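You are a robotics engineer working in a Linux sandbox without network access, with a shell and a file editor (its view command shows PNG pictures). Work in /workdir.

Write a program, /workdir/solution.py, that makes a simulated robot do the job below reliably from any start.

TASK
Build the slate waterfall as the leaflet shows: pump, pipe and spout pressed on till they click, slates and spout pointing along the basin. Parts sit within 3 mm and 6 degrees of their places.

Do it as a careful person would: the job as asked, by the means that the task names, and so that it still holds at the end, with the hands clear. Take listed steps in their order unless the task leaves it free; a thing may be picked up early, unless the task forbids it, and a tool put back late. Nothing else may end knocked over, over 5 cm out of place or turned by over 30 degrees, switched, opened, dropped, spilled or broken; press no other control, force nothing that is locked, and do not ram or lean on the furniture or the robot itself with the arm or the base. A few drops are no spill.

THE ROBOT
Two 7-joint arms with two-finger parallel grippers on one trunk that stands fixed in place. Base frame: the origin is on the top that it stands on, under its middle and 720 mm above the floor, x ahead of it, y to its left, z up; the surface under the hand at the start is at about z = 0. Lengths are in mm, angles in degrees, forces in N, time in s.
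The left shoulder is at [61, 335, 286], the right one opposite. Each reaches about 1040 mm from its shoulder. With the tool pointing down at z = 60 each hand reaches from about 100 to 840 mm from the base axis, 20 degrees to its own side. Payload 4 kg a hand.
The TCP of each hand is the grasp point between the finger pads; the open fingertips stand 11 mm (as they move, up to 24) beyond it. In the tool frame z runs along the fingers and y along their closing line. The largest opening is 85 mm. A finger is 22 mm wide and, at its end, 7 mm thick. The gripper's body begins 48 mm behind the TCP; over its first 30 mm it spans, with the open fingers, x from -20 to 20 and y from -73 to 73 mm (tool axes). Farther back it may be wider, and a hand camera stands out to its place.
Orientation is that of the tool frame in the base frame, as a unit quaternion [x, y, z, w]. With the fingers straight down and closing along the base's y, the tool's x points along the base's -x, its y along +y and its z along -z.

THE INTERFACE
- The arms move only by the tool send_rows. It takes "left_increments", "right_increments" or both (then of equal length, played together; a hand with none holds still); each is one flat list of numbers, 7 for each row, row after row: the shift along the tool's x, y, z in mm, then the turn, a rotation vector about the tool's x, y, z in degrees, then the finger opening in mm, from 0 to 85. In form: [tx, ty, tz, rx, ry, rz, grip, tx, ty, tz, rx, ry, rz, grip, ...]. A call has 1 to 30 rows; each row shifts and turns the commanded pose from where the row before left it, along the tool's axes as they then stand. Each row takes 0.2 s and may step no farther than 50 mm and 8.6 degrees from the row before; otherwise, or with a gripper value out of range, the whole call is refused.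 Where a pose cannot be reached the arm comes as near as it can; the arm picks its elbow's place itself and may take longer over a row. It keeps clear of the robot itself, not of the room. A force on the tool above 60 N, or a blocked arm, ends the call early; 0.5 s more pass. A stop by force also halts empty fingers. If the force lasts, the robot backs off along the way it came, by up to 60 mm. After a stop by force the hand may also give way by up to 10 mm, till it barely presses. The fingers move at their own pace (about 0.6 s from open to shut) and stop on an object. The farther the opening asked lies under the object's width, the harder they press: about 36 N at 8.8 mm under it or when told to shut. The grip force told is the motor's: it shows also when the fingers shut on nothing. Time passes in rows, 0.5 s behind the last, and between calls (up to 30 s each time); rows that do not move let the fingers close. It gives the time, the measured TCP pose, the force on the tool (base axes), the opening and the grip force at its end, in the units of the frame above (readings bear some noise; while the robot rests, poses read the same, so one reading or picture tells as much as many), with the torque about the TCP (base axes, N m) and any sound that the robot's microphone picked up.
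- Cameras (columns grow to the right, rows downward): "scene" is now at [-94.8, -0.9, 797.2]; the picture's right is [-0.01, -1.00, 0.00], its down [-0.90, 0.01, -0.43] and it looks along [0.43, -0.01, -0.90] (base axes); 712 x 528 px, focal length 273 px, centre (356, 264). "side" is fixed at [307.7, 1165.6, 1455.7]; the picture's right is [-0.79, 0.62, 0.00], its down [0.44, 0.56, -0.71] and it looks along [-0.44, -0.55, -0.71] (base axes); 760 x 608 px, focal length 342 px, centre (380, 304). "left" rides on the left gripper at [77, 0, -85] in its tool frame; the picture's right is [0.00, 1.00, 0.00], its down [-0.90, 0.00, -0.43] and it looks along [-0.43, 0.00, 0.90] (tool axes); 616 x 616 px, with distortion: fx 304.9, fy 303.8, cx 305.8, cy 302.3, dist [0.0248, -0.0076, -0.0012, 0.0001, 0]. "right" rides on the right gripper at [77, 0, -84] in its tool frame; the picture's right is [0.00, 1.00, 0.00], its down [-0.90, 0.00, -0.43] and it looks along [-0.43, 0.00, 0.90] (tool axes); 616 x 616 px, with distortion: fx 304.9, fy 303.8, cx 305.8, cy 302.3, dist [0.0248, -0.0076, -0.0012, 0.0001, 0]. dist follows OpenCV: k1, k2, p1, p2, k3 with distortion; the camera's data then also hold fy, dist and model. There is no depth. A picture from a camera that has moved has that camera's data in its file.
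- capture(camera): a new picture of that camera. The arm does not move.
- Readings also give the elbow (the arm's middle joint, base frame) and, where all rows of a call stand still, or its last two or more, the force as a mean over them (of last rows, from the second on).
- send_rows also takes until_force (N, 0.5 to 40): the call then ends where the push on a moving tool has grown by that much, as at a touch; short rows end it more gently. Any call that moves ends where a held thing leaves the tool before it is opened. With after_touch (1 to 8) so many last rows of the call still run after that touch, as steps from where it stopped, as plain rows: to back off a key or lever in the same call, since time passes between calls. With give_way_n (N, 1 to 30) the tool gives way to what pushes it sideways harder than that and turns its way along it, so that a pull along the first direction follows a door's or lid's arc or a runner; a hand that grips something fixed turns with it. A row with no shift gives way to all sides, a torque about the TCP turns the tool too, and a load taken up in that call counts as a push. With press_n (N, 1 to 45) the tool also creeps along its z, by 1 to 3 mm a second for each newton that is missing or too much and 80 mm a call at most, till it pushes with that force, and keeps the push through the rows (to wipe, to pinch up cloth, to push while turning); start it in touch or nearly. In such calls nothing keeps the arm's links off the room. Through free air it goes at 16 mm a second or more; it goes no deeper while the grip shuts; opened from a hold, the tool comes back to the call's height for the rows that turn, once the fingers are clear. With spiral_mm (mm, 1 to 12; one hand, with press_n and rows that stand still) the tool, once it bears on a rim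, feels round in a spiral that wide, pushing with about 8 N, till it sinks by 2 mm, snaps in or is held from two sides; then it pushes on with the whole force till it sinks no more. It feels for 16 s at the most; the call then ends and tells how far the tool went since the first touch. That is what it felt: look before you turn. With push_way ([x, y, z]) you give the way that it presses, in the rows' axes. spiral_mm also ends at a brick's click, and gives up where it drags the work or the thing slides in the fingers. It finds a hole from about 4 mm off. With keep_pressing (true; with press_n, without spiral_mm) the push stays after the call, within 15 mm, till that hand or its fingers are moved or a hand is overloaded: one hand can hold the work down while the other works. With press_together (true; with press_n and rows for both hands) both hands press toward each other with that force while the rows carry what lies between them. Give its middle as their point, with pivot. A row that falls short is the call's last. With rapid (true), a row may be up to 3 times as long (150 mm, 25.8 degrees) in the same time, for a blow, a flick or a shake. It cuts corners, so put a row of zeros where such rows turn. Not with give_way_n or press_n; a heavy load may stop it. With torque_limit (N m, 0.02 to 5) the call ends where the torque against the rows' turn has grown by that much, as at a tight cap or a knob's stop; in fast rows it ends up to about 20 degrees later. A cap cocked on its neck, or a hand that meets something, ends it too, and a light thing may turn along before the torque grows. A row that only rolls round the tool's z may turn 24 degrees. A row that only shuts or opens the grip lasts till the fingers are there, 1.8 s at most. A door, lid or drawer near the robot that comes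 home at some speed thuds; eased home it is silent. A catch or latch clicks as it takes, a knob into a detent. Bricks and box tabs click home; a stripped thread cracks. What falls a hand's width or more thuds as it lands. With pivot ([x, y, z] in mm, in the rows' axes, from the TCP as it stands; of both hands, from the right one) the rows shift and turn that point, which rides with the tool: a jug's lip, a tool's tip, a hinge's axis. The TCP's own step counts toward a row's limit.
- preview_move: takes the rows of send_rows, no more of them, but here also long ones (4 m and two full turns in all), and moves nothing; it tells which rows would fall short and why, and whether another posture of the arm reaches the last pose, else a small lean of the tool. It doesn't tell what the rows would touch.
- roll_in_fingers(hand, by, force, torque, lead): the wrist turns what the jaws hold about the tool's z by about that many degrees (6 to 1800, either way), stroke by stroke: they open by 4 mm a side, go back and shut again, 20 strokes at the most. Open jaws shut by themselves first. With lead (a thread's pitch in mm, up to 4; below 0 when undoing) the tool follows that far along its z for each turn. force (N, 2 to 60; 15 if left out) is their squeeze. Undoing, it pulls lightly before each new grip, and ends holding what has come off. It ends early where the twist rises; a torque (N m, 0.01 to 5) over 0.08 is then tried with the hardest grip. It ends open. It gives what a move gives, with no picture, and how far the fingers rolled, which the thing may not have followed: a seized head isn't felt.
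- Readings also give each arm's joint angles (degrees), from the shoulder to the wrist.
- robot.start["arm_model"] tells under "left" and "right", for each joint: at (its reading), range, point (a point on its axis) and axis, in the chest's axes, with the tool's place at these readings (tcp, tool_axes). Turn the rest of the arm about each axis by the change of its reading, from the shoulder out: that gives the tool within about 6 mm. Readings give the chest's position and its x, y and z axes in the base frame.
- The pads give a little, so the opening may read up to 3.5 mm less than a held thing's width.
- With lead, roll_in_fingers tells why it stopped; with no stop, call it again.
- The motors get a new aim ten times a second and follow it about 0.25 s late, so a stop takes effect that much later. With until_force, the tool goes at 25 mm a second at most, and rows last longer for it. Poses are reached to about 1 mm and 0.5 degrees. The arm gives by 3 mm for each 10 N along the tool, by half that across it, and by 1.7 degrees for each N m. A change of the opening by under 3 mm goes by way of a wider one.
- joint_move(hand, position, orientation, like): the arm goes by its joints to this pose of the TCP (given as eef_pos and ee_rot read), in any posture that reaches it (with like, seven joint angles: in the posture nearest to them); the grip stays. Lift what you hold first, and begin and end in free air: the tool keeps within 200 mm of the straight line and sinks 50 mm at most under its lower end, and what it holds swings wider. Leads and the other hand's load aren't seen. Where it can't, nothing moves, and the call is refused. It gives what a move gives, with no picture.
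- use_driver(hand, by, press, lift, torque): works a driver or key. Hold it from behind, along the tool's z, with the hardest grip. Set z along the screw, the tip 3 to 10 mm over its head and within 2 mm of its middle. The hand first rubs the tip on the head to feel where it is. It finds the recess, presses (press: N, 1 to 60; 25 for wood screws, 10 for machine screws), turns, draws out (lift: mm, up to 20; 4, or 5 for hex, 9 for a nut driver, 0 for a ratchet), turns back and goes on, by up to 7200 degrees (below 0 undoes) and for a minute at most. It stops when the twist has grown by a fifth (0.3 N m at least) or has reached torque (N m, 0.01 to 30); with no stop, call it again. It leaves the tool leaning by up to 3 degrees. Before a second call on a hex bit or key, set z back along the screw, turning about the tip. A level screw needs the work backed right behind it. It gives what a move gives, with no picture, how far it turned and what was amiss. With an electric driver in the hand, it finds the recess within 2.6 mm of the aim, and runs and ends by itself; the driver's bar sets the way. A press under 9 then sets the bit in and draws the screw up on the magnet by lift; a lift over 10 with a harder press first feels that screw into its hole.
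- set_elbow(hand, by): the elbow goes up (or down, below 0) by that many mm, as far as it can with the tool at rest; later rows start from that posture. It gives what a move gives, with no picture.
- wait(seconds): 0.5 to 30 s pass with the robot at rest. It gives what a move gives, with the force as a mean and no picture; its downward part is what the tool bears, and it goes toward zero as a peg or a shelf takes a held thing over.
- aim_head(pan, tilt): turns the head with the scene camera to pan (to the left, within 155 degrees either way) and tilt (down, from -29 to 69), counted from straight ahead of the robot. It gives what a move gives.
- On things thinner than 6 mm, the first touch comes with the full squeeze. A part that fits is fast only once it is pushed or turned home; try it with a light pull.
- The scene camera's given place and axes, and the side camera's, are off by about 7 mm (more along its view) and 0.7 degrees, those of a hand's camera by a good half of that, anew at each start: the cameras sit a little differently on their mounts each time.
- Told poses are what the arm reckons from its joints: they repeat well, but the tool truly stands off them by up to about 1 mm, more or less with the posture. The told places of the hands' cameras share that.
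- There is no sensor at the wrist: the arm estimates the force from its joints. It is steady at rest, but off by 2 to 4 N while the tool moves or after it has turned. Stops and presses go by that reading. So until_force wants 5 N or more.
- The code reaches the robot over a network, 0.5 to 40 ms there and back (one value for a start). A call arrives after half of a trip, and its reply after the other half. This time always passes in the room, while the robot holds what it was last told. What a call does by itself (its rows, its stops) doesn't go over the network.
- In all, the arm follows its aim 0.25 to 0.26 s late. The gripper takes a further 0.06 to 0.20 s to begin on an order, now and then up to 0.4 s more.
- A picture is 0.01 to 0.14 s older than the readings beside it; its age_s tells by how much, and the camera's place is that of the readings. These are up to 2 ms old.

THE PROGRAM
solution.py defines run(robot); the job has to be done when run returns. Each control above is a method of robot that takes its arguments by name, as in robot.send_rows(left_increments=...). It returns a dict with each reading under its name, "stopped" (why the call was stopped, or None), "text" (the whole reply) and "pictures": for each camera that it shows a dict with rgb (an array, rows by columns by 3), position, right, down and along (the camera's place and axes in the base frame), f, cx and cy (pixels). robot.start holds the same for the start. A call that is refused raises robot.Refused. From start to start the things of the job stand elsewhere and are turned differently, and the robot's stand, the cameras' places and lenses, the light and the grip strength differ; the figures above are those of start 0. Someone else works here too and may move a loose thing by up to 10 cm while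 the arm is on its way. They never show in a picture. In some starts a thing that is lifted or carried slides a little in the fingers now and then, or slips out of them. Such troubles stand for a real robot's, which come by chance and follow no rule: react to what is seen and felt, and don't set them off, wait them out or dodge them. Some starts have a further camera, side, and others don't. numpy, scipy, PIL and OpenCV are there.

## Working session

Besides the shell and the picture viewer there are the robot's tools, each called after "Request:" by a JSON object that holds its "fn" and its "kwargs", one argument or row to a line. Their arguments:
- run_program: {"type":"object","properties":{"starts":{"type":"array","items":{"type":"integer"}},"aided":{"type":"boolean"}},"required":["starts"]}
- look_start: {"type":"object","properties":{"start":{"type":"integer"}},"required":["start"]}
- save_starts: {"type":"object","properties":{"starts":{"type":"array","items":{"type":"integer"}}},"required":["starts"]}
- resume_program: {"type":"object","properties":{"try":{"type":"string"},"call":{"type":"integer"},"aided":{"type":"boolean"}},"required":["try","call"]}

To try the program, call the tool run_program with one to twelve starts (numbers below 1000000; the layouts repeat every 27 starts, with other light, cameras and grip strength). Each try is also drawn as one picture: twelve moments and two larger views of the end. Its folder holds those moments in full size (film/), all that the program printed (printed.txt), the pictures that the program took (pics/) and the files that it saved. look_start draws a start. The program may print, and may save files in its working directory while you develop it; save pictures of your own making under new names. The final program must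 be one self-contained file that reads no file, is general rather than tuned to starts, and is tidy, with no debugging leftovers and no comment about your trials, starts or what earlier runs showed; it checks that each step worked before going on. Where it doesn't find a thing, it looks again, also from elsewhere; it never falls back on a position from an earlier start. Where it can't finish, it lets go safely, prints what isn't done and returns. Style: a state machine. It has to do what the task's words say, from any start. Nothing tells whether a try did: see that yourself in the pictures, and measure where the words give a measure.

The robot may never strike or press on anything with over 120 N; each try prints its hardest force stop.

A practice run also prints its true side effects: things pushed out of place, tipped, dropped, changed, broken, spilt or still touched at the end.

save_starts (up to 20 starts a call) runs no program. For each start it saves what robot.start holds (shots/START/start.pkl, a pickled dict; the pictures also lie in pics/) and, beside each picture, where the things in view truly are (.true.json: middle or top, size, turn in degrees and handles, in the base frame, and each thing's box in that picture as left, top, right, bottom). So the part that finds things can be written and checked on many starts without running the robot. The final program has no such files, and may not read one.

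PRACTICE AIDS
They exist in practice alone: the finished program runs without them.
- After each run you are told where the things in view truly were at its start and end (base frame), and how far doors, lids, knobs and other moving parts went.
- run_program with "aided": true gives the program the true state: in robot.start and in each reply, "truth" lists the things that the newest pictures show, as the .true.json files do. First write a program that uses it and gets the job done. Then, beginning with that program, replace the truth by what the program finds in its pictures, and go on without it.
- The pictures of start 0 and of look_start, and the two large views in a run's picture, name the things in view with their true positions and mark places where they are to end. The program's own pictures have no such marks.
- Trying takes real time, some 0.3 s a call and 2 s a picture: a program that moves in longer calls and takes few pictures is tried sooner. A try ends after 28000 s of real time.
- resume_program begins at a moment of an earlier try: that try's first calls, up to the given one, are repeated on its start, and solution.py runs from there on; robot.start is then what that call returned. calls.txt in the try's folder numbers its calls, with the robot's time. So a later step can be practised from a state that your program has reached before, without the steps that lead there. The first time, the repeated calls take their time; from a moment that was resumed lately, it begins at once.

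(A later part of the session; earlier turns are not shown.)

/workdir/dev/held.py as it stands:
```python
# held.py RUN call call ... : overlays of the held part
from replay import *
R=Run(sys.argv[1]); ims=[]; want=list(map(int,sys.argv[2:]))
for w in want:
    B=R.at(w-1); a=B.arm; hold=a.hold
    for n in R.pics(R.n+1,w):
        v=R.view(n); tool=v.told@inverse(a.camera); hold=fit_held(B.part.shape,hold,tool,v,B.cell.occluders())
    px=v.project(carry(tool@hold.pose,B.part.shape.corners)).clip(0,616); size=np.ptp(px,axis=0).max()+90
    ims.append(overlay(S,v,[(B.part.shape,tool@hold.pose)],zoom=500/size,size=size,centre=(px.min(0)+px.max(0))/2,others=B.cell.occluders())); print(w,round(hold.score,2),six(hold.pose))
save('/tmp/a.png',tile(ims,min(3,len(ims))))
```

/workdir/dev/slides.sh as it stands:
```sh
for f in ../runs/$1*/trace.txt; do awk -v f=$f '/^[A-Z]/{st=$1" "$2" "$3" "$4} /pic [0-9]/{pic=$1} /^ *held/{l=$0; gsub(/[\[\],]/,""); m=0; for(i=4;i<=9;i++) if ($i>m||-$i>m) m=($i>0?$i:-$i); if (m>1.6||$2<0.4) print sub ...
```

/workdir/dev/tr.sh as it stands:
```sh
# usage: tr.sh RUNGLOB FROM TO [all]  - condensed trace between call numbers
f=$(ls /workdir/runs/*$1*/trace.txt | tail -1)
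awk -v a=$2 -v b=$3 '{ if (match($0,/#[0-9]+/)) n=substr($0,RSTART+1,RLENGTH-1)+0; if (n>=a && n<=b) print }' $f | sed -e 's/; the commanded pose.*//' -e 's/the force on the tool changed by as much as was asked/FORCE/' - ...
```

Request:
{"fn": "run_program", "kwargs": {
  "starts": [57,61,63,62,78,65,72,76,64,69],
  "aided": true
}}

```text
start 57: the program ran to its end; ended at 864 s after 452 calls; force stops 0; side effects: none; picture: runs/012_start57/film.png
truly, at the start (base frame, mm): filter block middle [209.0, 419.0, 27.0], turned -54.0 degrees; basin grate middle [402.0, 345.0, 22.0], turned -90.0 degrees; long slate middle [263.0, -205.0, 20.0], turned -90.0 degrees; medium slate middle [347.0, -188.0, 21.0], turned -90.0 degrees; short slate middle [430.0, -203.0, 21.0], turned 62.0 degrees; potted button fern middle [340.0, -287.0, 56.0], turned -102.0 degrees; potted button fern middle [429.0, -76.0, 56.0], turned -101.0 degrees; water pump middle [179.0, 308.0, 25.0], turned -16.0 degrees; riser pipe middle [272.0, 415.0, 75.0], turned -90.0 degrees; brass spout middle [385.0, -427.0, 14.0], turned 9.0 degrees; waterfall basin middle [347.0, 110.0, 38.0], turned -90.0 degrees; wooden shirt tray middle [565.0, -25.0, 609.0], turned -90.0 degrees; folded yellow t-shirt middle [566.0, -25.0, 616.0], turned -91.0 degrees; folded yellow t-shirt middle [568.0, -28.0, 637.0], turned -89.0 degrees; slate waterfall leaflet middle [601.0, -117.0, 133.0], turned -91.0 degrees; slate waterfall board middle [347.0, 25.0, 16.0], turned -90.0 degrees
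truly, at the end (base frame, mm): filter block middle [365.0, 121.0, 35.0], turned -90.0 degrees; basin grate middle [347.0, 109.0, 70.0], turned -90.0 degrees; long slate middle [365.0, 121.0, 91.0], turned -90.0 degrees; medium slate middle [365.0, 137.0, 112.0], turned -90.0 degrees; short slate middle [365.0, 154.0, 134.0], turned -90.0 degrees; potted button fern middle [308.0, 48.0, 83.0], turned -120.0 degrees; potted button fern middle [307.0, 169.0, 83.0], turned -33.0 degrees; riser pipe middle [365.0, 165.0, 111.0], turned -146.0 degrees; brass spout middle [365.0, 151.0, 177.0], turned -90.0 degrees; plant guide card middle [-76.0, -781.0, 109.0], turned -158.0 degrees; planting stick middle [-17.0, -879.0, 159.0], turned -158.0 degrees; crumpled paper towel middle [-58.0, -876.0, 129.0], turned -168.0 degrees; clip jar middle [-40.0, -868.0, 123.0], turned 88.0 degrees; paper napkin middle [-95.0, -808.0, 40.0], its own corners [[-15.0, -719.0, 40.0], [-185.0, -727.0, 40.0], [-176.0, -897.0, 40.0], [-6.0, -888.0, 40.0]], 100% lying open; kitchen scale middle [270.0, 670.0, 169.0], turned -90.0 degrees; plastic beaker middle [-221.0, -844.0, 81.0], turned 180.0 degrees
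truly, parts that move: dial turns from 0 (shut) to 355 (open) degrees: 0 at the start, 0 to 0 on the way, 0 at the end; kitchen scale tare button slides from 0 (shut) to 2 (open) mm: -0 at the start, -0 to -0 on the way, -0 at the end; saucers drawer slides from 0 (shut) to 270 (open) mm: 0 at the start, 0 to 0 on the way, 0 at the end; clip jar clip turns from 0 (shut) to 150 (open) degrees: 150 at the start, 150 to 150 on the way, 150 at the end; clip jar lid turns from 0 (shut) to 220 (open) degrees: 220 at the start, 220 to 220 on the way, 220 at the end
#452 The waterfall is built.
#452 t=864 pics=144 cpu=156 real=1666

start 61: the program ran to its end; ended at 441 s after 173 calls; force stops 0; side effects: none; picture: runs/012_start61/film.png
truly, at the start (base frame, mm): filter block middle [175.0, 93.0, 12.0], turned -144.0 degrees; basin grate middle [402.0, 345.0, 22.0], turned -90.0 degrees; long slate middle [198.0, -298.0, 19.0], turned 169.0 degrees; medium slate middle [347.0, -188.0, 21.0], turned -90.0 degrees; short slate middle [431.0, -172.0, 21.0], turned -90.0 degrees; potted button fern middle [424.0, -97.0, 56.0], turned 20.0 degrees; potted button fern middle [322.0, -440.0, 42.0], turned 75.0 degrees; water pump middle [184.0, 358.0, 25.0], turned 64.0 degrees; riser pipe middle [272.0, 415.0, 75.0], turned -90.0 degrees; brass spout middle [437.0, -316.0, 24.0], turned -23.0 degrees; wooden shirt tray middle [565.0, -25.0, 609.0], turned -90.0 degrees; waterfall basin middle [347.0, 110.0, 38.0], turned -90.0 degrees; folded yellow t-shirt middle [568.0, -28.0, 637.0], turned -89.0 degrees; slate waterfall board middle [347.0, 25.0, 16.0], turned -90.0 degrees; slate waterfall leaflet middle [602.0, -115.0, 133.0], turned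 -90.0 degrees
truly, at the end (base frame, mm): filter block middle [275.0, -211.0, 27.0], turned -59.0 degrees; basin grate middle [402.0, 345.0, 22.0], turned -90.0 degrees; long slate middle [198.0, -298.0, 19.0], turned 169.0 degrees; medium slate middle [347.0, -188.0, 21.0], turned -90.0 degrees; short slate middle [431.0, -172.0, 21.0], turned -90.0 degrees; potted button fern middle [424.0, -97.0, 56.0], turned 20.0 degrees; potted button fern middle [322.0, -440.0, 42.0], turned 75.0 degrees; water pump middle [365.0, 165.0, 38.0], turned 90.0 degrees; riser pipe middle [272.0, 415.0, 75.0], turned -90.0 degrees; brass spout middle [437.0, -316.0, 24.0], turned -23.0 degrees; slate waterfall board middle [347.0, 25.0, 16.0], turned -90.0 degrees; plant guide card middle [-76.0, -781.0, 109.0], turned -158.0 degrees; clip jar lid middle [-126.0, -865.0, 159.0], turned to 220.0 degrees (shut 0.0, open 220.0); planting stick middle [-17.0, -879.0, 159.0], turned -158.0 degrees; waterfall basin middle [347.0, 110.0, 38.0], turned -90.0 degrees; crumpled paper towel middle [-58.0, -876.0, 129.0], turned -168.0 degrees
truly, parts that move: dial turns from 0 (shut) to 355 (open) degrees: 0 at the start, 0 to 0 on the way, 0 at the end; clip jar lid turns from 0 (shut) to 220 (open) degrees: 220 at the start, 220 to 220 on the way, 220 at the end; kitchen scale tare button slides from 0 (shut) to 2 (open) mm: -0 at the start, -0 to -0 on the way, -0 at the end; saucers drawer slides from 0 (shut) to 270 (open) mm: 0 at the start, 0 to 0 on the way, 0 at the end
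#173 SET_DOWN: the filter block slipped out of the fingers
#173 LOCATE: the left arm has no clear way back
#173 LOCATE: the left arm has no clear way back
#173 LOCATE: the left arm has no clear way back
#173 LOCATE: the left arm has no clear way back
#173 LOCATE: the left arm has no clear way back
#173 stopped by harness
#173 t=441 pics=46 cpu=124 real=859

start 63: the program ran to its end; ended at 1111 s after 543 calls; force stops 0; side effects: none; picture: runs/012_start63/film.png
truly, at the start (base frame, mm): filter block middle [459.0, 217.0, 27.0], turned 122.0 degrees; basin grate middle [402.0, 345.0, 22.0], turned -90.0 degrees; long slate middle [347.0, -290.0, 20.0], turned -174.0 degrees; medium slate middle [347.0, -188.0, 21.0], turned -90.0 degrees; short slate middle [203.0, -328.0, 20.0], turned -122.0 degrees; potted button fern middle [167.0, -121.0, 46.0], turned -42.0 degrees; potted button fern middle [366.0, -415.0, 46.0], turned 53.0 degrees; water pump middle [223.0, 444.0, 30.0], turned -108.0 degrees; riser pipe middle [272.0, 415.0, 75.0], turned -90.0 degrees; brass spout middle [284.0, -401.0, 14.0], turned 129.0 degrees; waterfall basin middle [347.0, 110.0, 38.0], turned -90.0 degrees; wooden shirt tray middle [565.0, -25.0, 609.0], turned -90.0 degrees; folded yellow t-shirt middle [566.0, -25.0, 616.0], turned -91.0 degrees; slate waterfall board middle [347.0, 25.0, 16.0], turned -90.0 degrees; folded yellow t-shirt middle [568.0, -28.0, 637.0], turned -89.0 degrees; slate waterfall leaflet middle [602.0, -115.0, 133.0], turned -90.0 degrees
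truly, at the end (base frame, mm): filter block middle [365.0, 122.0, 35.0], turned 90.0 degrees; basin grate middle [348.0, 109.0, 70.0], turned -90.0 degrees; long slate middle [365.0, 120.0, 91.0], turned -90.0 degrees; medium slate middle [365.0, 137.0, 112.0], turned -90.0 degrees; short slate middle [365.0, 152.0, 134.0], turned -89.0 degrees; potted button fern middle [308.0, 169.0, 83.0], turned 46.0 degrees; potted button fern middle [307.0, 47.0, 83.0], turned 154.0 degrees; riser pipe middle [365.0, 165.0, 111.0], turned 143.0 degrees; brass spout middle [365.0, 151.0, 177.0], turned -90.0 degrees; plant guide card middle [-76.0, -781.0, 109.0], turned -158.0 degrees; clip jar lid middle [-126.0, -865.0, 159.0], turned to 220.0 degrees (shut 0.0, open 220.0); planting stick middle [-17.0, -879.0, 159.0], turned -158.0 degrees; crumpled paper towel middle [-58.0, -876.0, 129.0], turned -168.0 degrees; clip jar middle [-40.0, -868.0, 123.0], turned 88.0 degrees; paper napkin middle [-95.0, -808.0, 40.0], its own corners [[-15.0, -719.0, 40.0], [-185.0, -727.0, 40.0], [-176.0, -897.0, 40.0], [-6.0, -888.0, 40.0]], 100% lying open; kitchen scale middle [270.0, 670.0, 169.0], turned -90.0 degrees
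truly, parts that move: dial turns from 0 (shut) to 355 (open) degrees: 0 at the start, 0 to 0 on the way, 0 at the end; clip jar lid turns from 0 (shut) to 220 (open) degrees: 220 at the start, 220 to 220 on the way, 220 at the end; saucers drawer slides from 0 (shut) to 270 (open) mm: 0 at the start, 0 to 0 on the way, 0 at the end; kitchen scale tare button slides from 0 (shut) to 2 (open) mm: -0 at the start, -0 to -0 on the way, -0 at the end; clip jar clip turns from 0 (shut) to 150 (open) degrees: 150 at the start, 150 to 150 on the way, 150 at the end
#247 CARRY: the grate slipped out of the fingers
#543 The waterfall is built.
#543 t=1112 pics=167 cpu=282 real=2169

start 62: the program ran to its end; ended at 902 s after 470 calls; force stops 0; side effects: none; picture: runs/012_start62/film.png
truly, at the start (base frame, mm): filter block middle [182.0, 167.0, 17.0], turned 50.0 degrees; basin grate middle [402.0, 345.0, 22.0], turned -90.0 degrees; long slate middle [263.0, -205.0, 20.0], turned -90.0 degrees; medium slate middle [347.0, -188.0, 21.0], turned -90.0 degrees; short slate middle [447.0, -117.0, 21.0], turned -72.0 degrees; potted button fern middle [297.0, -415.0, 46.0], turned 170.0 degrees; potted button fern middle [477.0, -366.0, 56.0], turned 119.0 degrees; water pump middle [213.0, 463.0, 27.0], turned 61.0 degrees; riser pipe middle [272.0, 415.0, 75.0], turned -90.0 degrees; brass spout middle [452.0, -31.0, 24.0], turned 42.0 degrees; wooden shirt tray middle [565.0, -25.0, 609.0], turned -90.0 degrees; waterfall basin middle [347.0, 110.0, 38.0], turned -90.0 degrees; folded yellow t-shirt middle [566.0, -25.0, 616.0], turned -91.0 degrees; slate waterfall leaflet middle [602.0, -115.0, 133.0], turned -90.0 degrees; folded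 yellow t-shirt middle [568.0, -28.0, 637.0], turned -89.0 degrees; slate waterfall board middle [347.0, 25.0, 16.0], turned -90.0 degrees
truly, at the end (base frame, mm): filter block middle [365.0, 121.0, 35.0], turned 90.0 degrees; basin grate middle [346.0, 109.0, 70.0], turned -90.0 degrees; long slate middle [365.0, 121.0, 91.0], turned -90.0 degrees; medium slate middle [365.0, 137.0, 112.0], turned -90.0 degrees; short slate middle [365.0, 153.0, 134.0], turned -90.0 degrees; potted button fern middle [306.0, 47.0, 83.0], turned -89.0 degrees; potted button fern middle [307.0, 169.0, 83.0], turned -26.0 degrees; riser pipe middle [365.0, 165.0, 111.0], turned 157.0 degrees; brass spout middle [365.0, 151.0, 177.0], turned -90.0 degrees; plant guide card middle [-76.0, -781.0, 109.0], turned -158.0 degrees; clip jar lid middle [-126.0, -865.0, 159.0], turned to 220.0 degrees (shut 0.0, open 220.0); long tweezers middle [-28.0, -879.0, 165.0], turned -159.0 degrees; planting stick middle [-17.0, -879.0, 159.0], turned -158.0 degrees; crumpled paper towel middle [-58.0, -876.0, 129.0], turned -168.0 degrees; clip jar middle [-40.0, -868.0, 123.0], turned 88.0 degrees; paper napkin middle [-95.0, -808.0, 40.0], its own corners [[-15.0, -719.0, 40.0], [-185.0, -727.0, 40.0], [-176.0, -897.0, 40.0], [-6.0, -888.0, 40.0]], 100% lying open
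truly, parts that move: dial turns from 0 (shut) to 355 (open) degrees: 0 at the start, 0 to 0 on the way, 0 at the end; clip jar lid turns from 0 (shut) to 220 (open) degrees: 220 at the start, 220 to 220 on the way, 220 at the end; kitchen scale tare button slides from 0 (shut) to 2 (open) mm: -0 at the start, -0 to -0 on the way, -0 at the end; saucers drawer slides from 0 (shut) to 270 (open) mm: 0 at the start, 0 to 0 on the way, 0 at the end
#75 PLAN: the pump can't be taken where it lies
#79 PLAN: the pump can't be taken where it lies
#83 PLAN: the pump can't be taken where it lies
#87 PLAN: the pump can't be taken where it lies
#91 PLAN: the pump can't be taken where it lies
#470 The waterfall is built.
#470 t=902 pics=151 cpu=176 real=1811

start 78: the program ran to its end; ended at 289 s after 127 calls; force stops 0; side effects: none; picture: runs/012_start78/film.png
truly, at the start (base frame, mm): filter block middle [189.0, 442.0, 22.0], turned -80.0 degrees; basin grate middle [402.0, 345.0, 22.0], turned -90.0 degrees; long slate middle [263.0, -205.0, 20.0], turned -90.0 degrees; medium slate middle [347.0, -188.0, 21.0], turned -90.0 degrees; short slate middle [454.0, -105.0, 21.0], turned -93.0 degrees; potted button fern middle [456.0, -350.0, 56.0], turned -27.0 degrees; potted button fern middle [189.0, -357.0, 46.0], turned -6.0 degrees; water pump middle [187.0, 256.0, 20.0], turned -95.0 degrees; riser pipe middle [272.0, 415.0, 75.0], turned -90.0 degrees; brass spout middle [362.0, -397.0, 24.0], turned -1.0 degrees; slate waterfall board middle [347.0, 25.0, 16.0], turned -90.0 degrees; waterfall basin middle [347.0, 110.0, 38.0], turned -90.0 degrees; slate waterfall leaflet middle [602.0, -115.0, 133.0], turned -90.0 degrees;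 yellow t-shirt middle [610.0, 279.0, 32.0], its own corners (two of the hem, then the upper outer ends) [[531.0, 275.0, 1.0], [603.0, 283.0, 1.0], [659.0, 181.0, 1.0], [555.0, 356.0, 1.0]], the middle of its top edge [694.0, 257.0, 5.0], 20% lying open; wooden shirt tray middle [565.0, -25.0, 609.0], turned -90.0 degrees; folded yellow t-shirt middle [566.0, -25.0, 616.0], turned -91.0 degrees
truly, at the end (base frame, mm): filter block middle [189.0, 442.0, 22.0], turned -80.0 degrees; basin grate middle [402.0, 345.0, 22.0], turned -90.0 degrees; long slate middle [263.0, -204.0, 20.0], turned -90.0 degrees; medium slate middle [347.0, -187.0, 21.0], turned -90.0 degrees; short slate middle [454.0, -105.0, 21.0], turned -93.0 degrees; potted button fern middle [456.0, -350.0, 56.0], turned -27.0 degrees; potted button fern middle [189.0, -357.0, 46.0], turned -6.0 degrees; water pump middle [365.0, 165.0, 38.0], turned -90.0 degrees; riser pipe middle [272.0, 415.0, 75.0], turned -90.0 degrees; brass spout middle [362.0, -397.0, 24.0], turned -1.0 degrees; plant guide card middle [-75.0, -781.0, 109.0], turned -158.0 degrees; kitchen scale middle [270.0, 670.0, 169.0], turned -90.0 degrees; clip jar lid middle [-125.0, -865.0, 159.0], turned to 220.0 degrees (shut 0.0, open 220.0); long tweezers middle [-28.0, -879.0, 165.0], turned -159.0 degrees; planting stick middle [-17.0, -879.0, 159.0], turned -158.0 degrees; clip jar clip middle [29.0, -870.0, 162.0], turned to 150.0 degrees (shut 0.0, open 150.0)
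truly, parts that move: dial turns from 0 (shut) to 355 (open) degrees: 0 at the start, 0 to 0 on the way, 0 at the end; clip jar lid turns from 0 (shut) to 220 (open) degrees: 220 at the start, 220 to 220 on the way, 220 at the end; clip jar clip turns from 0 (shut) to 150 (open) degrees: 150 at the start, 150 to 150 on the way, 150 at the end; kitchen scale tare button slides from 0 (shut) to 2 (open) mm: -0 at the start, -0 to -0 on the way, -0 at the end; saucers drawer slides from 0 (shut) to 270 (open) mm: 0 at the start, 0 to 0 on the way, 0 at the end
#92 PLAN: the filter block can't be taken where it lies
#97 PLAN: the filter block can't be taken where it lies
#102 PLAN: the filter block can't be taken where it lies
#107 PLAN: the filter block can't be taken where it lies
#112 PLAN: the filter block can't be taken where it lies
#117 PLAN: the filter block can't be taken where it lies
#122 PLAN: the filter block can't be taken where it lies
#127 PLAN: the filter block can't be taken where it lies
#127 stopped by harness
#127 t=289 pics=42 cpu=79 real=609

start 65: the program ran to its end; ended at 823 s after 366 calls; force stops 0; side effects: none; picture: runs/012_start65/film.png
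truly, at the start (base frame, mm): filter block middle [180.0, 363.0, 12.0], turned -28.0 degrees; basin grate middle [402.0, 345.0, 22.0], turned -90.0 degrees; long slate middle [263.0, -205.0, 20.0], turned -90.0 degrees; medium slate middle [216.0, -361.0, 21.0], turned 53.0 degrees; short slate middle [172.0, -143.0, 16.0], turned -171.0 degrees; potted button fern middle [163.0, -211.0, 46.0], turned 35.0 degrees; potted button fern middle [433.0, -390.0, 56.0], turned -124.0 degrees; water pump middle [168.0, 131.0, 20.0], turned -147.0 degrees; riser pipe middle [272.0, 415.0, 75.0], turned -90.0 degrees; brass spout middle [466.0, -73.0, 24.0], turned 80.0 degrees; wooden shirt tray middle [565.0, -25.0, 609.0], turned -90.0 degrees; waterfall basin middle [347.0, 110.0, 38.0], turned -90.0 degrees; folded yellow t-shirt middle [568.0, -28.0, 637.0], turned -89.0 degrees; slate waterfall leaflet middle [602.0, -115.0, 133.0], turned -90.0 degrees; slate waterfall board middle [347.0, 25.0, 16.0], turned -90.0 degrees; yellow t-shirt middle [610.0, 279.0, 32.0], its own corners (two of the hem, then the upper outer ends) [[531.0, 275.0, 1.0], [603.0, 283.0, 1.0], [659.0, 181.0, 1.0], [555.0, 356.0, 1.0]], the middle of its top edge [694.0, 257.0, 5.0], 20% lying open
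truly, at the end (base frame, mm): basin grate middle [347.0, 109.0, 70.0], turned -90.0 degrees; long slate middle [262.0, -204.0, 20.0], turned -91.0 degrees; medium slate middle [216.0, -361.0, 21.0], turned 53.0 degrees; short slate middle [172.0, -143.0, 16.0], turned -171.0 degrees; potted button fern middle [163.0, -211.0, 46.0], turned 35.0 degrees; potted button fern middle [433.0, -390.0, 56.0], turned -124.0 degrees; water pump middle [365.0, 165.0, 38.0], turned -90.0 degrees; riser pipe middle [365.0, 165.0, 111.0], turned -70.0 degrees; brass spout middle [466.0, -73.0, 24.0], turned 80.0 degrees; slate waterfall board middle [347.0, 25.0, 16.0], turned -90.0 degrees; plant guide card middle [-76.0, -781.0, 109.0], turned -158.0 degrees; long tweezers middle [-28.0, -879.0, 165.0], turned -159.0 degrees; glazed roof middle [259.0, -255.0, -218.0], turned -90.0 degrees; planting stick middle [-17.0, -879.0, 159.0], turned -158.0 degrees; waterfall basin middle [347.0, 110.0, 38.0], turned -90.0 degrees; crumpled paper towel middle [-58.0, -876.0, 129.0], turned -168.0 degrees
truly, parts that move: dial turns from 0 (shut) to 355 (open) degrees: 0 at the start, 0 to 0 on the way, 0 at the end; kitchen scale tare button slides from 0 (shut) to 2 (open) mm: -0 at the start, -0 to -0 on the way, -0 at the end; saucers drawer slides from 0 (shut) to 270 (open) mm: 0 at the start, 0 to 0 on the way, 0 at the end; clip jar lid turns from 0 (shut) to 220 (open) degrees: 220 at the start, 220 to 220 on the way, 220 at the end
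#94 PICK: the filter block is no longer where it was
#209 PRESS: the pipe does not click
#225 PRESS: the pipe does not click
#298 CARRY: the grate slipped out of the fingers
#366 PICK: the long slate slipped out of the fingers
#366 stopped by harness
#366 t=823 pics=102 cpu=254 real=1620

start 72: the program ran to its end; ended at 871 s after 448 calls; force stops 0; side effects: none; picture: runs/012_start72/film.png
truly, at the start (base frame, mm): filter block middle [177.0, 306.0, 18.0], turned -71.0 degrees; basin grate middle [402.0, 345.0, 22.0], turned -90.0 degrees; long slate middle [263.0, -205.0, 20.0], turned -90.0 degrees; medium slate middle [347.0, -188.0, 21.0], turned -90.0 degrees; short slate middle [431.0, -172.0, 21.0], turned -90.0 degrees; potted button fern middle [287.0, -350.0, 56.0], turned -90.0 degrees; potted button fern middle [193.0, -338.0, 46.0], turned -146.0 degrees; water pump middle [181.0, 429.0, 25.0], turned 24.0 degrees; riser pipe middle [272.0, 415.0, 75.0], turned -90.0 degrees; brass spout middle [451.0, -68.0, 24.0], turned -103.0 degrees; waterfall basin middle [347.0, 110.0, 38.0], turned -90.0 degrees; wooden shirt tray middle [565.0, -25.0, 609.0], turned -90.0 degrees; folded yellow t-shirt middle [566.0, -25.0, 616.0], turned -91.0 degrees; slate waterfall leaflet middle [602.0, -115.0, 133.0], turned -90.0 degrees; folded yellow t-shirt middle [568.0, -28.0, 637.0], turned -89.0 degrees; slate waterfall board middle [347.0, 25.0, 16.0], turned -90.0 degrees
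truly, at the end (base frame, mm): filter block middle [366.0, 121.0, 35.0], turned -90.0 degrees; basin grate middle [347.0, 109.0, 70.0], turned -90.0 degrees; long slate middle [365.0, 121.0, 91.0], turned -90.0 degrees; medium slate middle [365.0, 137.0, 112.0], turned -90.0 degrees; short slate middle [365.0, 153.0, 134.0], turned -90.0 degrees; potted button fern middle [307.0, 48.0, 83.0], turned -65.0 degrees; potted button fern middle [307.0, 169.0, 83.0], turned 35.0 degrees; water pump middle [365.0, 165.0, 38.0], turned -90.0 degrees; riser pipe middle [365.0, 165.0, 111.0], turned 142.0 degrees; brass spout middle [365.0, 151.0, 177.0], turned -90.0 degrees; plant guide card middle [-76.0, -781.0, 109.0], turned -158.0 degrees; clip jar lid middle [-126.0, -865.0, 159.0], turned to 220.0 degrees (shut 0.0, open 220.0); long tweezers middle [-28.0, -879.0, 165.0], turned -159.0 degrees; planting stick middle [-17.0, -879.0, 159.0], turned -158.0 degrees; clip jar clip middle [29.0, -870.0, 162.0], turned to 150.0 degrees (shut 0.0, open 150.0); crumpled paper towel middle [-58.0, -876.0, 129.0], turned -168.0 degrees
truly, parts that move: dial turns from 0 (shut) to 355 (open) degrees: 0 at the start, 0 to 0 on the way, 0 at the end; clip jar lid turns from 0 (shut) to 220 (open) degrees: 220 at the start, 220 to 220 on the way, 220 at the end; clip jar clip turns from 0 (shut) to 150 (open) degrees: 150 at the start, 150 to 150 on the way, 150 at the end; saucers drawer slides from 0 (shut) to 270 (open) mm: 0 at the start, 0 to 0 on the way, 0 at the end; kitchen scale tare button slides from 0 (shut) to 2 (open) mm: -0 at the start, -0 to -0 on the way, -0 at the end
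#448 The waterfall is built.
#448 t=871 pics=143 cpu=172 real=1689

start 76: the program ran to its end; ended at 675 s after 369 calls; force stops 0; side effects: none; picture: runs/012_start76/film.png
truly, at the start (base frame, mm): filter block middle [729.0, -457.0, -13.0], turned 23.0 degrees; basin grate middle [945.0, -402.0, -18.0], turned -180.0 degrees; long slate middle [396.0, -263.0, -20.0], turned -180.0 degrees; medium slate middle [413.0, -347.0, -19.0], turned -180.0 degrees; short slate middle [550.0, -389.0, -19.0], turned 94.0 degrees; potted button fern middle [248.0, -225.0, 16.0], turned 90.0 degrees; potted button fern middle [258.0, -447.0, 16.0], turned -174.0 degrees; water pump middle [756.0, -164.0, -20.0], turned -165.0 degrees; riser pipe middle [1015.0, -272.0, 35.0], turned -180.0 degrees; brass spout middle [384.0, -163.0, -26.0], turned 67.0 degrees; plant guide card middle [-171.0, -383.0, 69.0], turned 82.0 degrees; slate waterfall leaflet middle [485.0, -602.0, 93.0], turned -180.0 degrees
truly, at the end (base frame, mm): filter block middle [723.0, -365.0, -5.0], turned 0.0 degrees; basin grate middle [710.0, -347.0, 30.0], turned -180.0 degrees; long slate middle [722.0, -365.0, 51.0], turned -180.0 degrees; medium slate middle [737.0, -365.0, 72.0], turned -180.0 degrees; short slate middle [754.0, -365.0, 94.0], turned -179.0 degrees; potted button fern middle [770.0, -307.0, 43.0], turned 162.0 degrees; potted button fern middle [648.0, -307.0, 43.0], turned -145.0 degrees; water pump middle [765.0, -365.0, -2.0], turned -180.0 degrees; riser pipe middle [765.0, -365.0, 71.0], turned 166.0 degrees; brass spout middle [751.0, -365.0, 137.0], turned -180.0 degrees; slate waterfall leaflet middle [485.0, -602.0, 93.0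], turned -180.0 degrees; slate waterfall board middle [625.0, -347.0, -24.0], turned -180.0 degrees
truly, parts that move: dial turns from 0 (shut) to 355 (open) degrees: 0 at the start, 0 to 0 on the way, 0 at the end; kitchen scale tare button slides from 0 (shut) to 2 (open) mm: -0 at the start, -0 to -0 on the way, -0 at the end; saucers drawer slides from 0 (shut) to 270 (open) mm: 0 at the start, 0 to 0 on the way, 0 at the end
#369 The waterfall is built.
#369 t=675 pics=129 cpu=132 real=1468

start 64: the program ran to its end; ended at 18 s after 16 calls; force stops 0; side effects: none; picture: runs/012_start64/film.png
truly, at the start (base frame, mm): filter block middle [177.0, 380.0, 27.0], turned -42.0 degrees; basin grate middle [352.0, 345.0, 22.0], turned -90.0 degrees; long slate middle [213.0, -205.0, 20.0], turned -90.0 degrees; medium slate middle [297.0, -188.0, 21.0], turned -90.0 degrees; short slate middle [410.0, -371.0, 21.0], turned -108.0 degrees; potted button fern middle [160.0, -348.0, 56.0], turned 154.0 degrees; potted button fern middle [396.0, -152.0, 56.0], turned 61.0 degrees; water pump middle [122.0, 52.0, 20.0], turned -116.0 degrees; riser pipe middle [222.0, 415.0, 75.0], turned -90.0 degrees; brass spout middle [307.0, -392.0, 24.0], turned 20.0 degrees; yellow t-shirt middle [560.0, 279.0, 32.0], its own corners (two of the hem, then the upper outer ends) [[481.0, 275.0, 1.0], [553.0, 283.0, 1.0], [609.0, 181.0, 1.0], [505.0, 356.0, 1.0]], the middle of its top edge [644.0, 257.0, 5.0], 20% lying open; plant guide card middle [333.0, -771.0, 109.0], turned 172.0 degrees; kitchen timer middle [510.0, 600.0, 177.0], turned -90.0 degrees; dial middle [510.0, 600.0, 208.0], turned to 0.0 degrees (shut 0.0, open 355.0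); planting stick middle [377.0, -888.0, 159.0], turned -143.0 degrees; long tweezers middle [365.0, -892.0, 165.0], turned -142.0 degrees
truly, at the end (base frame, mm): filter block middle [177.0, 380.0, 27.0], turned -42.0 degrees; basin grate middle [352.0, 345.0, 22.0], turned -90.0 degrees; long slate middle [213.0, -205.0, 20.0], turned -90.0 degrees; medium slate middle [297.0, -188.0, 21.0], turned -90.0 degrees; short slate middle [410.0, -371.0, 21.0], turned -108.0 degrees; potted button fern middle [160.0, -348.0, 56.0], turned 154.0 degrees; potted button fern middle [396.0, -152.0, 56.0], turned 61.0 degrees; water pump middle [122.0, 52.0, 20.0], turned -116.0 degrees; riser pipe middle [222.0, 415.0, 75.0], turned -90.0 degrees; brass spout middle [307.0, -392.0, 24.0], turned 20.0 degrees; yellow t-shirt middle [560.0, 279.0, 32.0], its own corners (two of the hem, then the upper outer ends) [[481.0, 275.0, 1.0], [553.0, 283.0, 1.0], [609.0, 181.0, 1.0], [505.0, 356.0, 1.0]], the middle of its top edge [644.0, 257.0, 5.0], 20% lying open; waterfall basin middle [297.0, 110.0, 38.0], turned -90.0 degrees; kitchen timer middle [510.0, 600.0, 177.0], turned -90.0 degrees; dial middle [510.0, 600.0, 208.0], turned to 0.0 degrees (shut 0.0, open 355.0); plant guide card middle [333.0, -771.0, 109.0], turned 172.0 degrees; kitchen scale tare button middle [134.0, 615.0, 179.0], slid to -0.0 (shut 0.0, open 2.0)
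truly, parts that move: dial turns from 0 (shut) to 355 (open) degrees: 0 at the start, 0 to 0 on the way, 0 at the end; clip jar lid turns from 0 (shut) to 220 (open) degrees: 220 at the start, 220 to 220 on the way, 220 at the end; kitchen scale tare button slides from 0 (shut) to 2 (open) mm: -0 at the start, -0 to -0 on the way, -0 at the end
#2 CLEAR_VIEW: the left arm has no clear way back
#4 CLEAR_VIEW: the left arm has no clear way back
#6 CLEAR_VIEW: the left arm has no clear way back
#8 CLEAR_VIEW: the left arm has no clear way back
#10 CLEAR_VIEW: the left arm has no clear way back
#12 CLEAR_VIEW: the left arm has no clear way back
#14 CLEAR_VIEW: the left arm has no clear way back
#16 CLEAR_VIEW: the left arm has no clear way back
#16 stopped by harness
#16 t=18 pics=0 cpu=6 real=32

start 69: the program ran to its end; ended at 892 s after 460 calls; force stops 0; side effects: none; picture: runs/012_start69/film.png
truly, at the start (base frame, mm): filter block middle [208.0, 350.0, 27.0], turned 54.0 degrees; basin grate middle [402.0, 345.0, 22.0], turned -90.0 degrees; long slate middle [263.0, -205.0, 20.0], turned -90.0 degrees; medium slate middle [447.0, -145.0, 21.0], turned -96.0 degrees; short slate middle [180.0, -309.0, 17.0], turned -28.0 degrees; potted button fern middle [429.0, -420.0, 46.0], turned 91.0 degrees; potted button fern middle [438.0, -46.0, 56.0], turned 7.0 degrees; water pump middle [214.0, 435.0, 30.0], turned -56.0 degrees; riser pipe middle [272.0, 415.0, 75.0], turned -90.0 degrees; brass spout middle [415.0, -354.0, 24.0], turned 83.0 degrees; waterfall basin middle [347.0, 110.0, 38.0], turned -90.0 degrees; wooden shirt tray middle [565.0, -25.0, 609.0], turned -90.0 degrees; slate waterfall board middle [347.0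, 25.0, 16.0], turned -90.0 degrees; slate waterfall leaflet middle [602.0, -115.0, 133.0], turned -90.0 degrees; folded yellow t-shirt middle [568.0, -28.0, 637.0], turned -89.0 degrees; yellow t-shirt middle [610.0, 279.0, 32.0], its own corners (two of the hem, then the upper outer ends) [[531.0, 275.0, 1.0], [603.0, 283.0, 1.0], [659.0, 181.0, 1.0], [555.0, 356.0, 1.0]], the middle of its top edge [694.0, 257.0, 5.0], 20% lying open
truly, at the end (base frame, mm): basin grate middle [348.0, 110.0, 70.0], turned -90.0 degrees; long slate middle [365.0, 122.0, 91.0], turned -90.0 degrees; medium slate middle [366.0, 139.0, 112.0], turned -90.0 degrees; short slate middle [366.0, 154.0, 134.0], turned -90.0 degrees; potted button fern middle [429.0, -420.0, 46.0], turned 91.0 degrees; potted button fern middle [438.0, -46.0, 56.0], turned 7.0 degrees; riser pipe middle [365.0, 166.0, 111.0], turned -159.0 degrees; brass spout middle [346.0, 321.0, 24.0], turned -169.0 degrees; waterfall basin middle [347.0, 111.0, 38.0], turned -90.0 degrees; yellow t-shirt middle [610.0, 279.0, 32.0], its own corners (two of the hem, then the upper outer ends) [[531.0, 275.0, 1.0], [603.0, 283.0, 1.0], [659.0, 181.0, 1.0], [555.0, 356.0, 1.0]], the middle of its top edge [694.0, 257.0, 5.0], 20% lying open; grooved post middle [232.0, 310.0, -177.0], turned 0.0 degrees; grooved post middle [232.0, 370.0, -177.0], turned -90.0 degrees; grooved post middle [232.0, 250.0, -177.0], turned 90.0 degrees; slate waterfall board middle [347.0, 25.0, 16.0], turned -90.0 degrees; grooved post middle [232.0, 190.0, -177.0], turned 180.0 degrees; kitchen timer middle [560.0, 600.0, 177.0], turned -90.0 degrees
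truly, parts that move: dial turns from 0 (shut) to 355 (open) degrees: 0 at the start, 0 to 0 on the way, 0 at the end; kitchen scale tare button slides from 0 (shut) to 2 (open) mm: -0 at the start, -0 to -0 on the way, -0 at the end; saucers drawer slides from 0 (shut) to 270 (open) mm: 0 at the start, 0 to 0 on the way, 0 at the end
#101 PRESS: the pump does not click
#117 PRESS: the pump does not click
#133 PRESS: the pump does not click
#156 PICK: the pump is no longer where it was
#460 stopped by harness
#460 t=892 pics=139 cpu=163 real=1765
```

```bash
cd /workdir/dev; bash tr.sh 012_start69 78 122 | cut -c1-140; bash tr.sh 012_start69 160 182 | cut -c1-140 | tail -12; bash slides.sh 012
```

```text
#83 s r UF12 -> [216.7,431.1,44.8] F[-1.4,-0.1,-0.4] w52.2  
CARRY pump #85 t=242
AIM pump #87 t=246
  held 0.83 moved [-0.6,-0.0,2.6,0.0,-5.6,-0.1]
  basin True [348.0,110.8,10.8] yaw -89.7 tilt 0.0
  goal-seat [0.0,-0.0,-0.0,0.0,-0.0,0.0]
LOWER pump #92 t=250
#94 s r UF12 -> [365.4,159.6,76.3] F[0.0,1.0,-2.0] w34.0  
#97 s r UF12 -> [365.6,159.3,57.2] F[0.1,-4.0,5.6] w34.0  
  left 0.9
PRESS pump #98 t=257
#99 s r {'press_n': 25.0} -> [366.0,158.6,55.9] F[-4.2,-10.7,23.3] w34.0  
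#100 s r {'press_n': 38.0} -> [366.1,158.6,55.0] F[-7.3,-16.5,35.7] w34.0  
!! PRESS: the pump does not click
RECOVER pump #101 t=262
CARRY pump #101 t=262
AIM pump #103 t=264
  basin True [348.2,111.1,10.9] yaw -89.6 tilt 0.0
  goal-seat [0.0,0.0,0.0,0.0,0.0,0.0]
LOWER pump #108 t=268
#110 s r UF12 -> [365.7,159.6,76.5] F[-1.8,1.4,-0.5] w34.0  
#113 s r UF12 -> [366.0,159.6,56.2] F[-0.9,-2.4,2.9] w34.0  
  left -0.1
PRESS pump #114 t=275
#115 s r {'press_n': 25.0} -> [366.1,159.1,55.2] F[-5.7,-10.3,22.5] w34.0  
#116 s r {'press_n': 38.0} -> [366.2,159.0,54.7] F[-8.8,-16.4,38.0] w34.0  
!! PRESS: the pump does not click
RECOVER pump #117 t=280
CARRY pump #117 t=280
AIM pump #119 t=281
  sighting pump 0.81 [304.0,343.2,10.1] yaw -90.2 tilt 0.0
  sighting pump 0.69 [304.2,343.2,10.7] yaw 89.8 tilt 0.0
PLAN pump #168 t=379
  plan pump right aside 0 cost 1.7 w 34 open 52.0 tool [2.7,0.0,35.3] yaw 180.0 tilt 170.0
PICK pump #168 t=379
#177 s r UF12 -> [304.2,341.2,46.0] F[-1.0,1.0,-0.2] w52.2  
CARRY pump #179 t=406
AIM pump #182 t=410
012_start62/ SET_DOWN pump #103 t=262 #107 held 0.68 moved [1.1, 0.0, 2.8, -0.0, 0.1, 0.4]
012_start62/ AIM pump #129 t=319 #130 held 0.87 moved [-2.2, 0.0, 6.3, 0.0, 1.1, -0.0]
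012_start62/ LOWER grate #246 t=519 #248 held 0.75 moved [-2.9, 0.1, 6.6, 0.1, 0.5, 0.0]
012_start62/ AIM short slate #344 #345 held 0.76 moved [0.0, 0.1, 3.0, 0.0, -1.1, 0.6]
012_start63/ SET_DOWN filter block #150 #151 held 0.76 moved [2.0, 0.0, 0.3, -0.0, -3.0, 0.0]
012_start63/ AIM grate #278 t=640 #279 held 0.73 moved [-1.5, -0.0, 3.6, 0.1, 0.3, 0.2]
012_start63/ AIM medium slate #371 #372 held 0.81 moved [-0.1, 0.1, 2.4, -0.0, 0.3, 0.9]
012_start63/ AIM first fern #488 #489 held 0.85 moved [0.5, -0.0, 2.6, 0.1, 0.5, -0.1]
012_start63/ AIM second fern #519 #520 held 0.83 moved [0.6, -0.0, 6.9, 0.0, 0.3, -0.0]
012_start65/ CARRY pipe #188 t=475 #189 held 0.38 moved [0.0, 0.0, -0.0, -0.0, 0.0, -0.0]
012_start65/ AIM pipe #191 t=479 #192 held 0.15 moved [-0.0, -0.0, -0.0, 0.0, -0.0, 0.0]
012_start65/ AIM pipe #191 t=479 #194 held 0.16 moved [-0.0, -0.0, -0.0, 0.0, 0.0, 0.0]
012_start65/ AIM pipe #191 t=479 #196 held 0.11 moved [0.0, 0.0, 0.0, 0.0, -0.0, 0.0]
012_start65/ LOWER pipe #196 t=483 #199 held 0.14 moved [0.0, 0.0, 0.0, -0.0, -0.0, -0.0]
012_start65/ LOWER pipe #196 t=483 #202 held 0.10 moved [-0.0, -0.0, -0.0, -0.0, 0.0, -0.0]
012_start65/ LOWER pipe #196 t=483 #206 held 0.32 moved [3.8, -0.0, 5.2, -0.0, -3.4, -0.0]
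012_start65/ CARRY pipe #209 t=498 #210 held 0.30 moved [-0.0, 0.0, -0.0, 0.0, 0.0, 0.0]
012_start65/ AIM pipe #211 t=500 #212 held 0.33 moved [-0.0, 0.0, -0.0, 0.0, 0.0, 0.0]
012_start65/ AIM pipe #211 t=500 #214 held 0.32 moved [-0.0, 0.0, -0.0, 0.0, 0.0, 0.0]
012_start65/ AIM pipe #211 t=500 #216 held 0.23 moved [-0.0, 0.0, -0.0, -0.0, 0.0, 0.0]
012_start65/ LOWER pipe #216 t=503 #219 held 0.31 moved [-0.0, 0.0, -0.0, -0.0, 0.0, 0.0]
012_start65/ LOWER pipe #216 t=503 #222 held 0.36 moved [-0.0, -0.0, -0.0, 0.0, 0.0, 0.0]
012_start65/ SET_DOWN pipe #225 t=513 #226 held 0.12 moved [-0.0, 0.0, -0.0, 0.0, 0.0, 0.0]
012_start65/ SET_DOWN pipe #225 t=513 #229 held 0.07 moved [-0.0, 0.0, -0.0, 0.0, 0.0, 0.0]
012_start69/ AIM pump #87 t=246 #92 held 0.83 moved [-0.6, -0.0, 2.6, 0.0, -5.6, -0.1]
012_start69/ SET_DOWN pump #133 t=297 #134 held 0.81 moved [0.8, 0.0, -4.4, 0.0, 9.0, 0.1]
012_start69/ SET_DOWN pump #133 t=297 #137 held 0.79 moved [-3.2, 0.1, 5.1, -0.0, -7.5, -0.0]
012_start78/ AIM pump #64 t=186 #67 held 0.86 moved [-0.4, 0.0, 5.4, 0.0, 0.1, -0.0]
```

```bash
cd /workdir/dev; python3 held.py 012_start69 90 92 134; cp /tmp/a.png /tmp/b.png; python3 held.py 012_start65 189 192 206; python3 -c "
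import cv2,numpy as np; a,b=cv2.imread('/tmp/b.png'),cv2.imread('/tmp/a.png'); w=min(a.shape[1],b.shape[1]); cv2.imwrite('/tmp/a.png',np.vstack([a[:,:w],b[:,:w]]))"; bash tr.sh 012_start65 80 212 | cut -c1-140 | grep -E "plan|sight|!!|press_n|left"
```

```text
90 0.7 [-7.1, -0.0, 34.7, -0.0, 160.0, -0.0]
92 0.83 [-11.0, -0.0, 36.4, 0.1, 154.4, -0.0]
134 0.81 [-4.8, 0.0, 33.1, 0.2, 163.3, -0.0]
189 0.38 [-17.1, 0.1, 106.3, 0.0, 170.0, -0.0]
192 0.15 [-17.1, 0.1, 106.3, 0.0, 170.0, -0.0]
206 0.32 [-19.6, 0.1, 110.3, 0.1, 166.6, -0.1]
  sighting filter block 0.76 [180.1,363.0,11.4] yaw 121.2 tilt 89.9
  plan filter block right aside 1 cost 5.7 w 36 open 54.0 tool [-17.0,0.0,11.4] yaw 180.0 tilt 150.0
!! PICK: the filter block is no longer where it was
  sighting filter block 0.69 [139.9,416.9,11.0] yaw -43.5 tilt 89.8
  sighting filter block 0.77 [139.5,416.6,10.9] yaw 65.3 tilt 90.0
  plan pipe left aside 36 cost 0.1 w 14 open 32.0 tool [-1.3,0.0,107.6] yaw 180.0 tilt 170.0
  sighting filter block 0.72 [139.9,416.6,11.4] yaw 110.4 tilt 90.6
  plan filter block left aside 1 cost 4.7 w 36 open 54.0 tool [-13.2,0.0,22.8] yaw 180.0 tilt 150.0
  sighting filter block 0.84 [247.0,304.5,26.1] yaw -0.0 tilt 0.0
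  plan filter block left aside 0 cost 1.0 w 36 open 54.0 tool [-4.6,0.0,19.5] yaw 180.0 tilt 160.0
  left -0.5
  sighting pipe 0.80 [326.4,-75.3,10.1] yaw -31.5 tilt 0.0
  plan pipe right aside 0 cost 0.1 w 14 open 32.0 tool [1.3,0.0,107.6] yaw 180.0 tilt 170.0
  left 3.6
  left -3.6
#207 s r {'press_n': 25.0} -> [366.1,167.4,149.5] F[3.6,1.7,17.0] w12.7  
#208 s r {'press_n': 38.0} -> [366.6,167.0,132.4] F[4.7,3.3,13.5] w12.7  
!! PRESS: the pipe does not click
```

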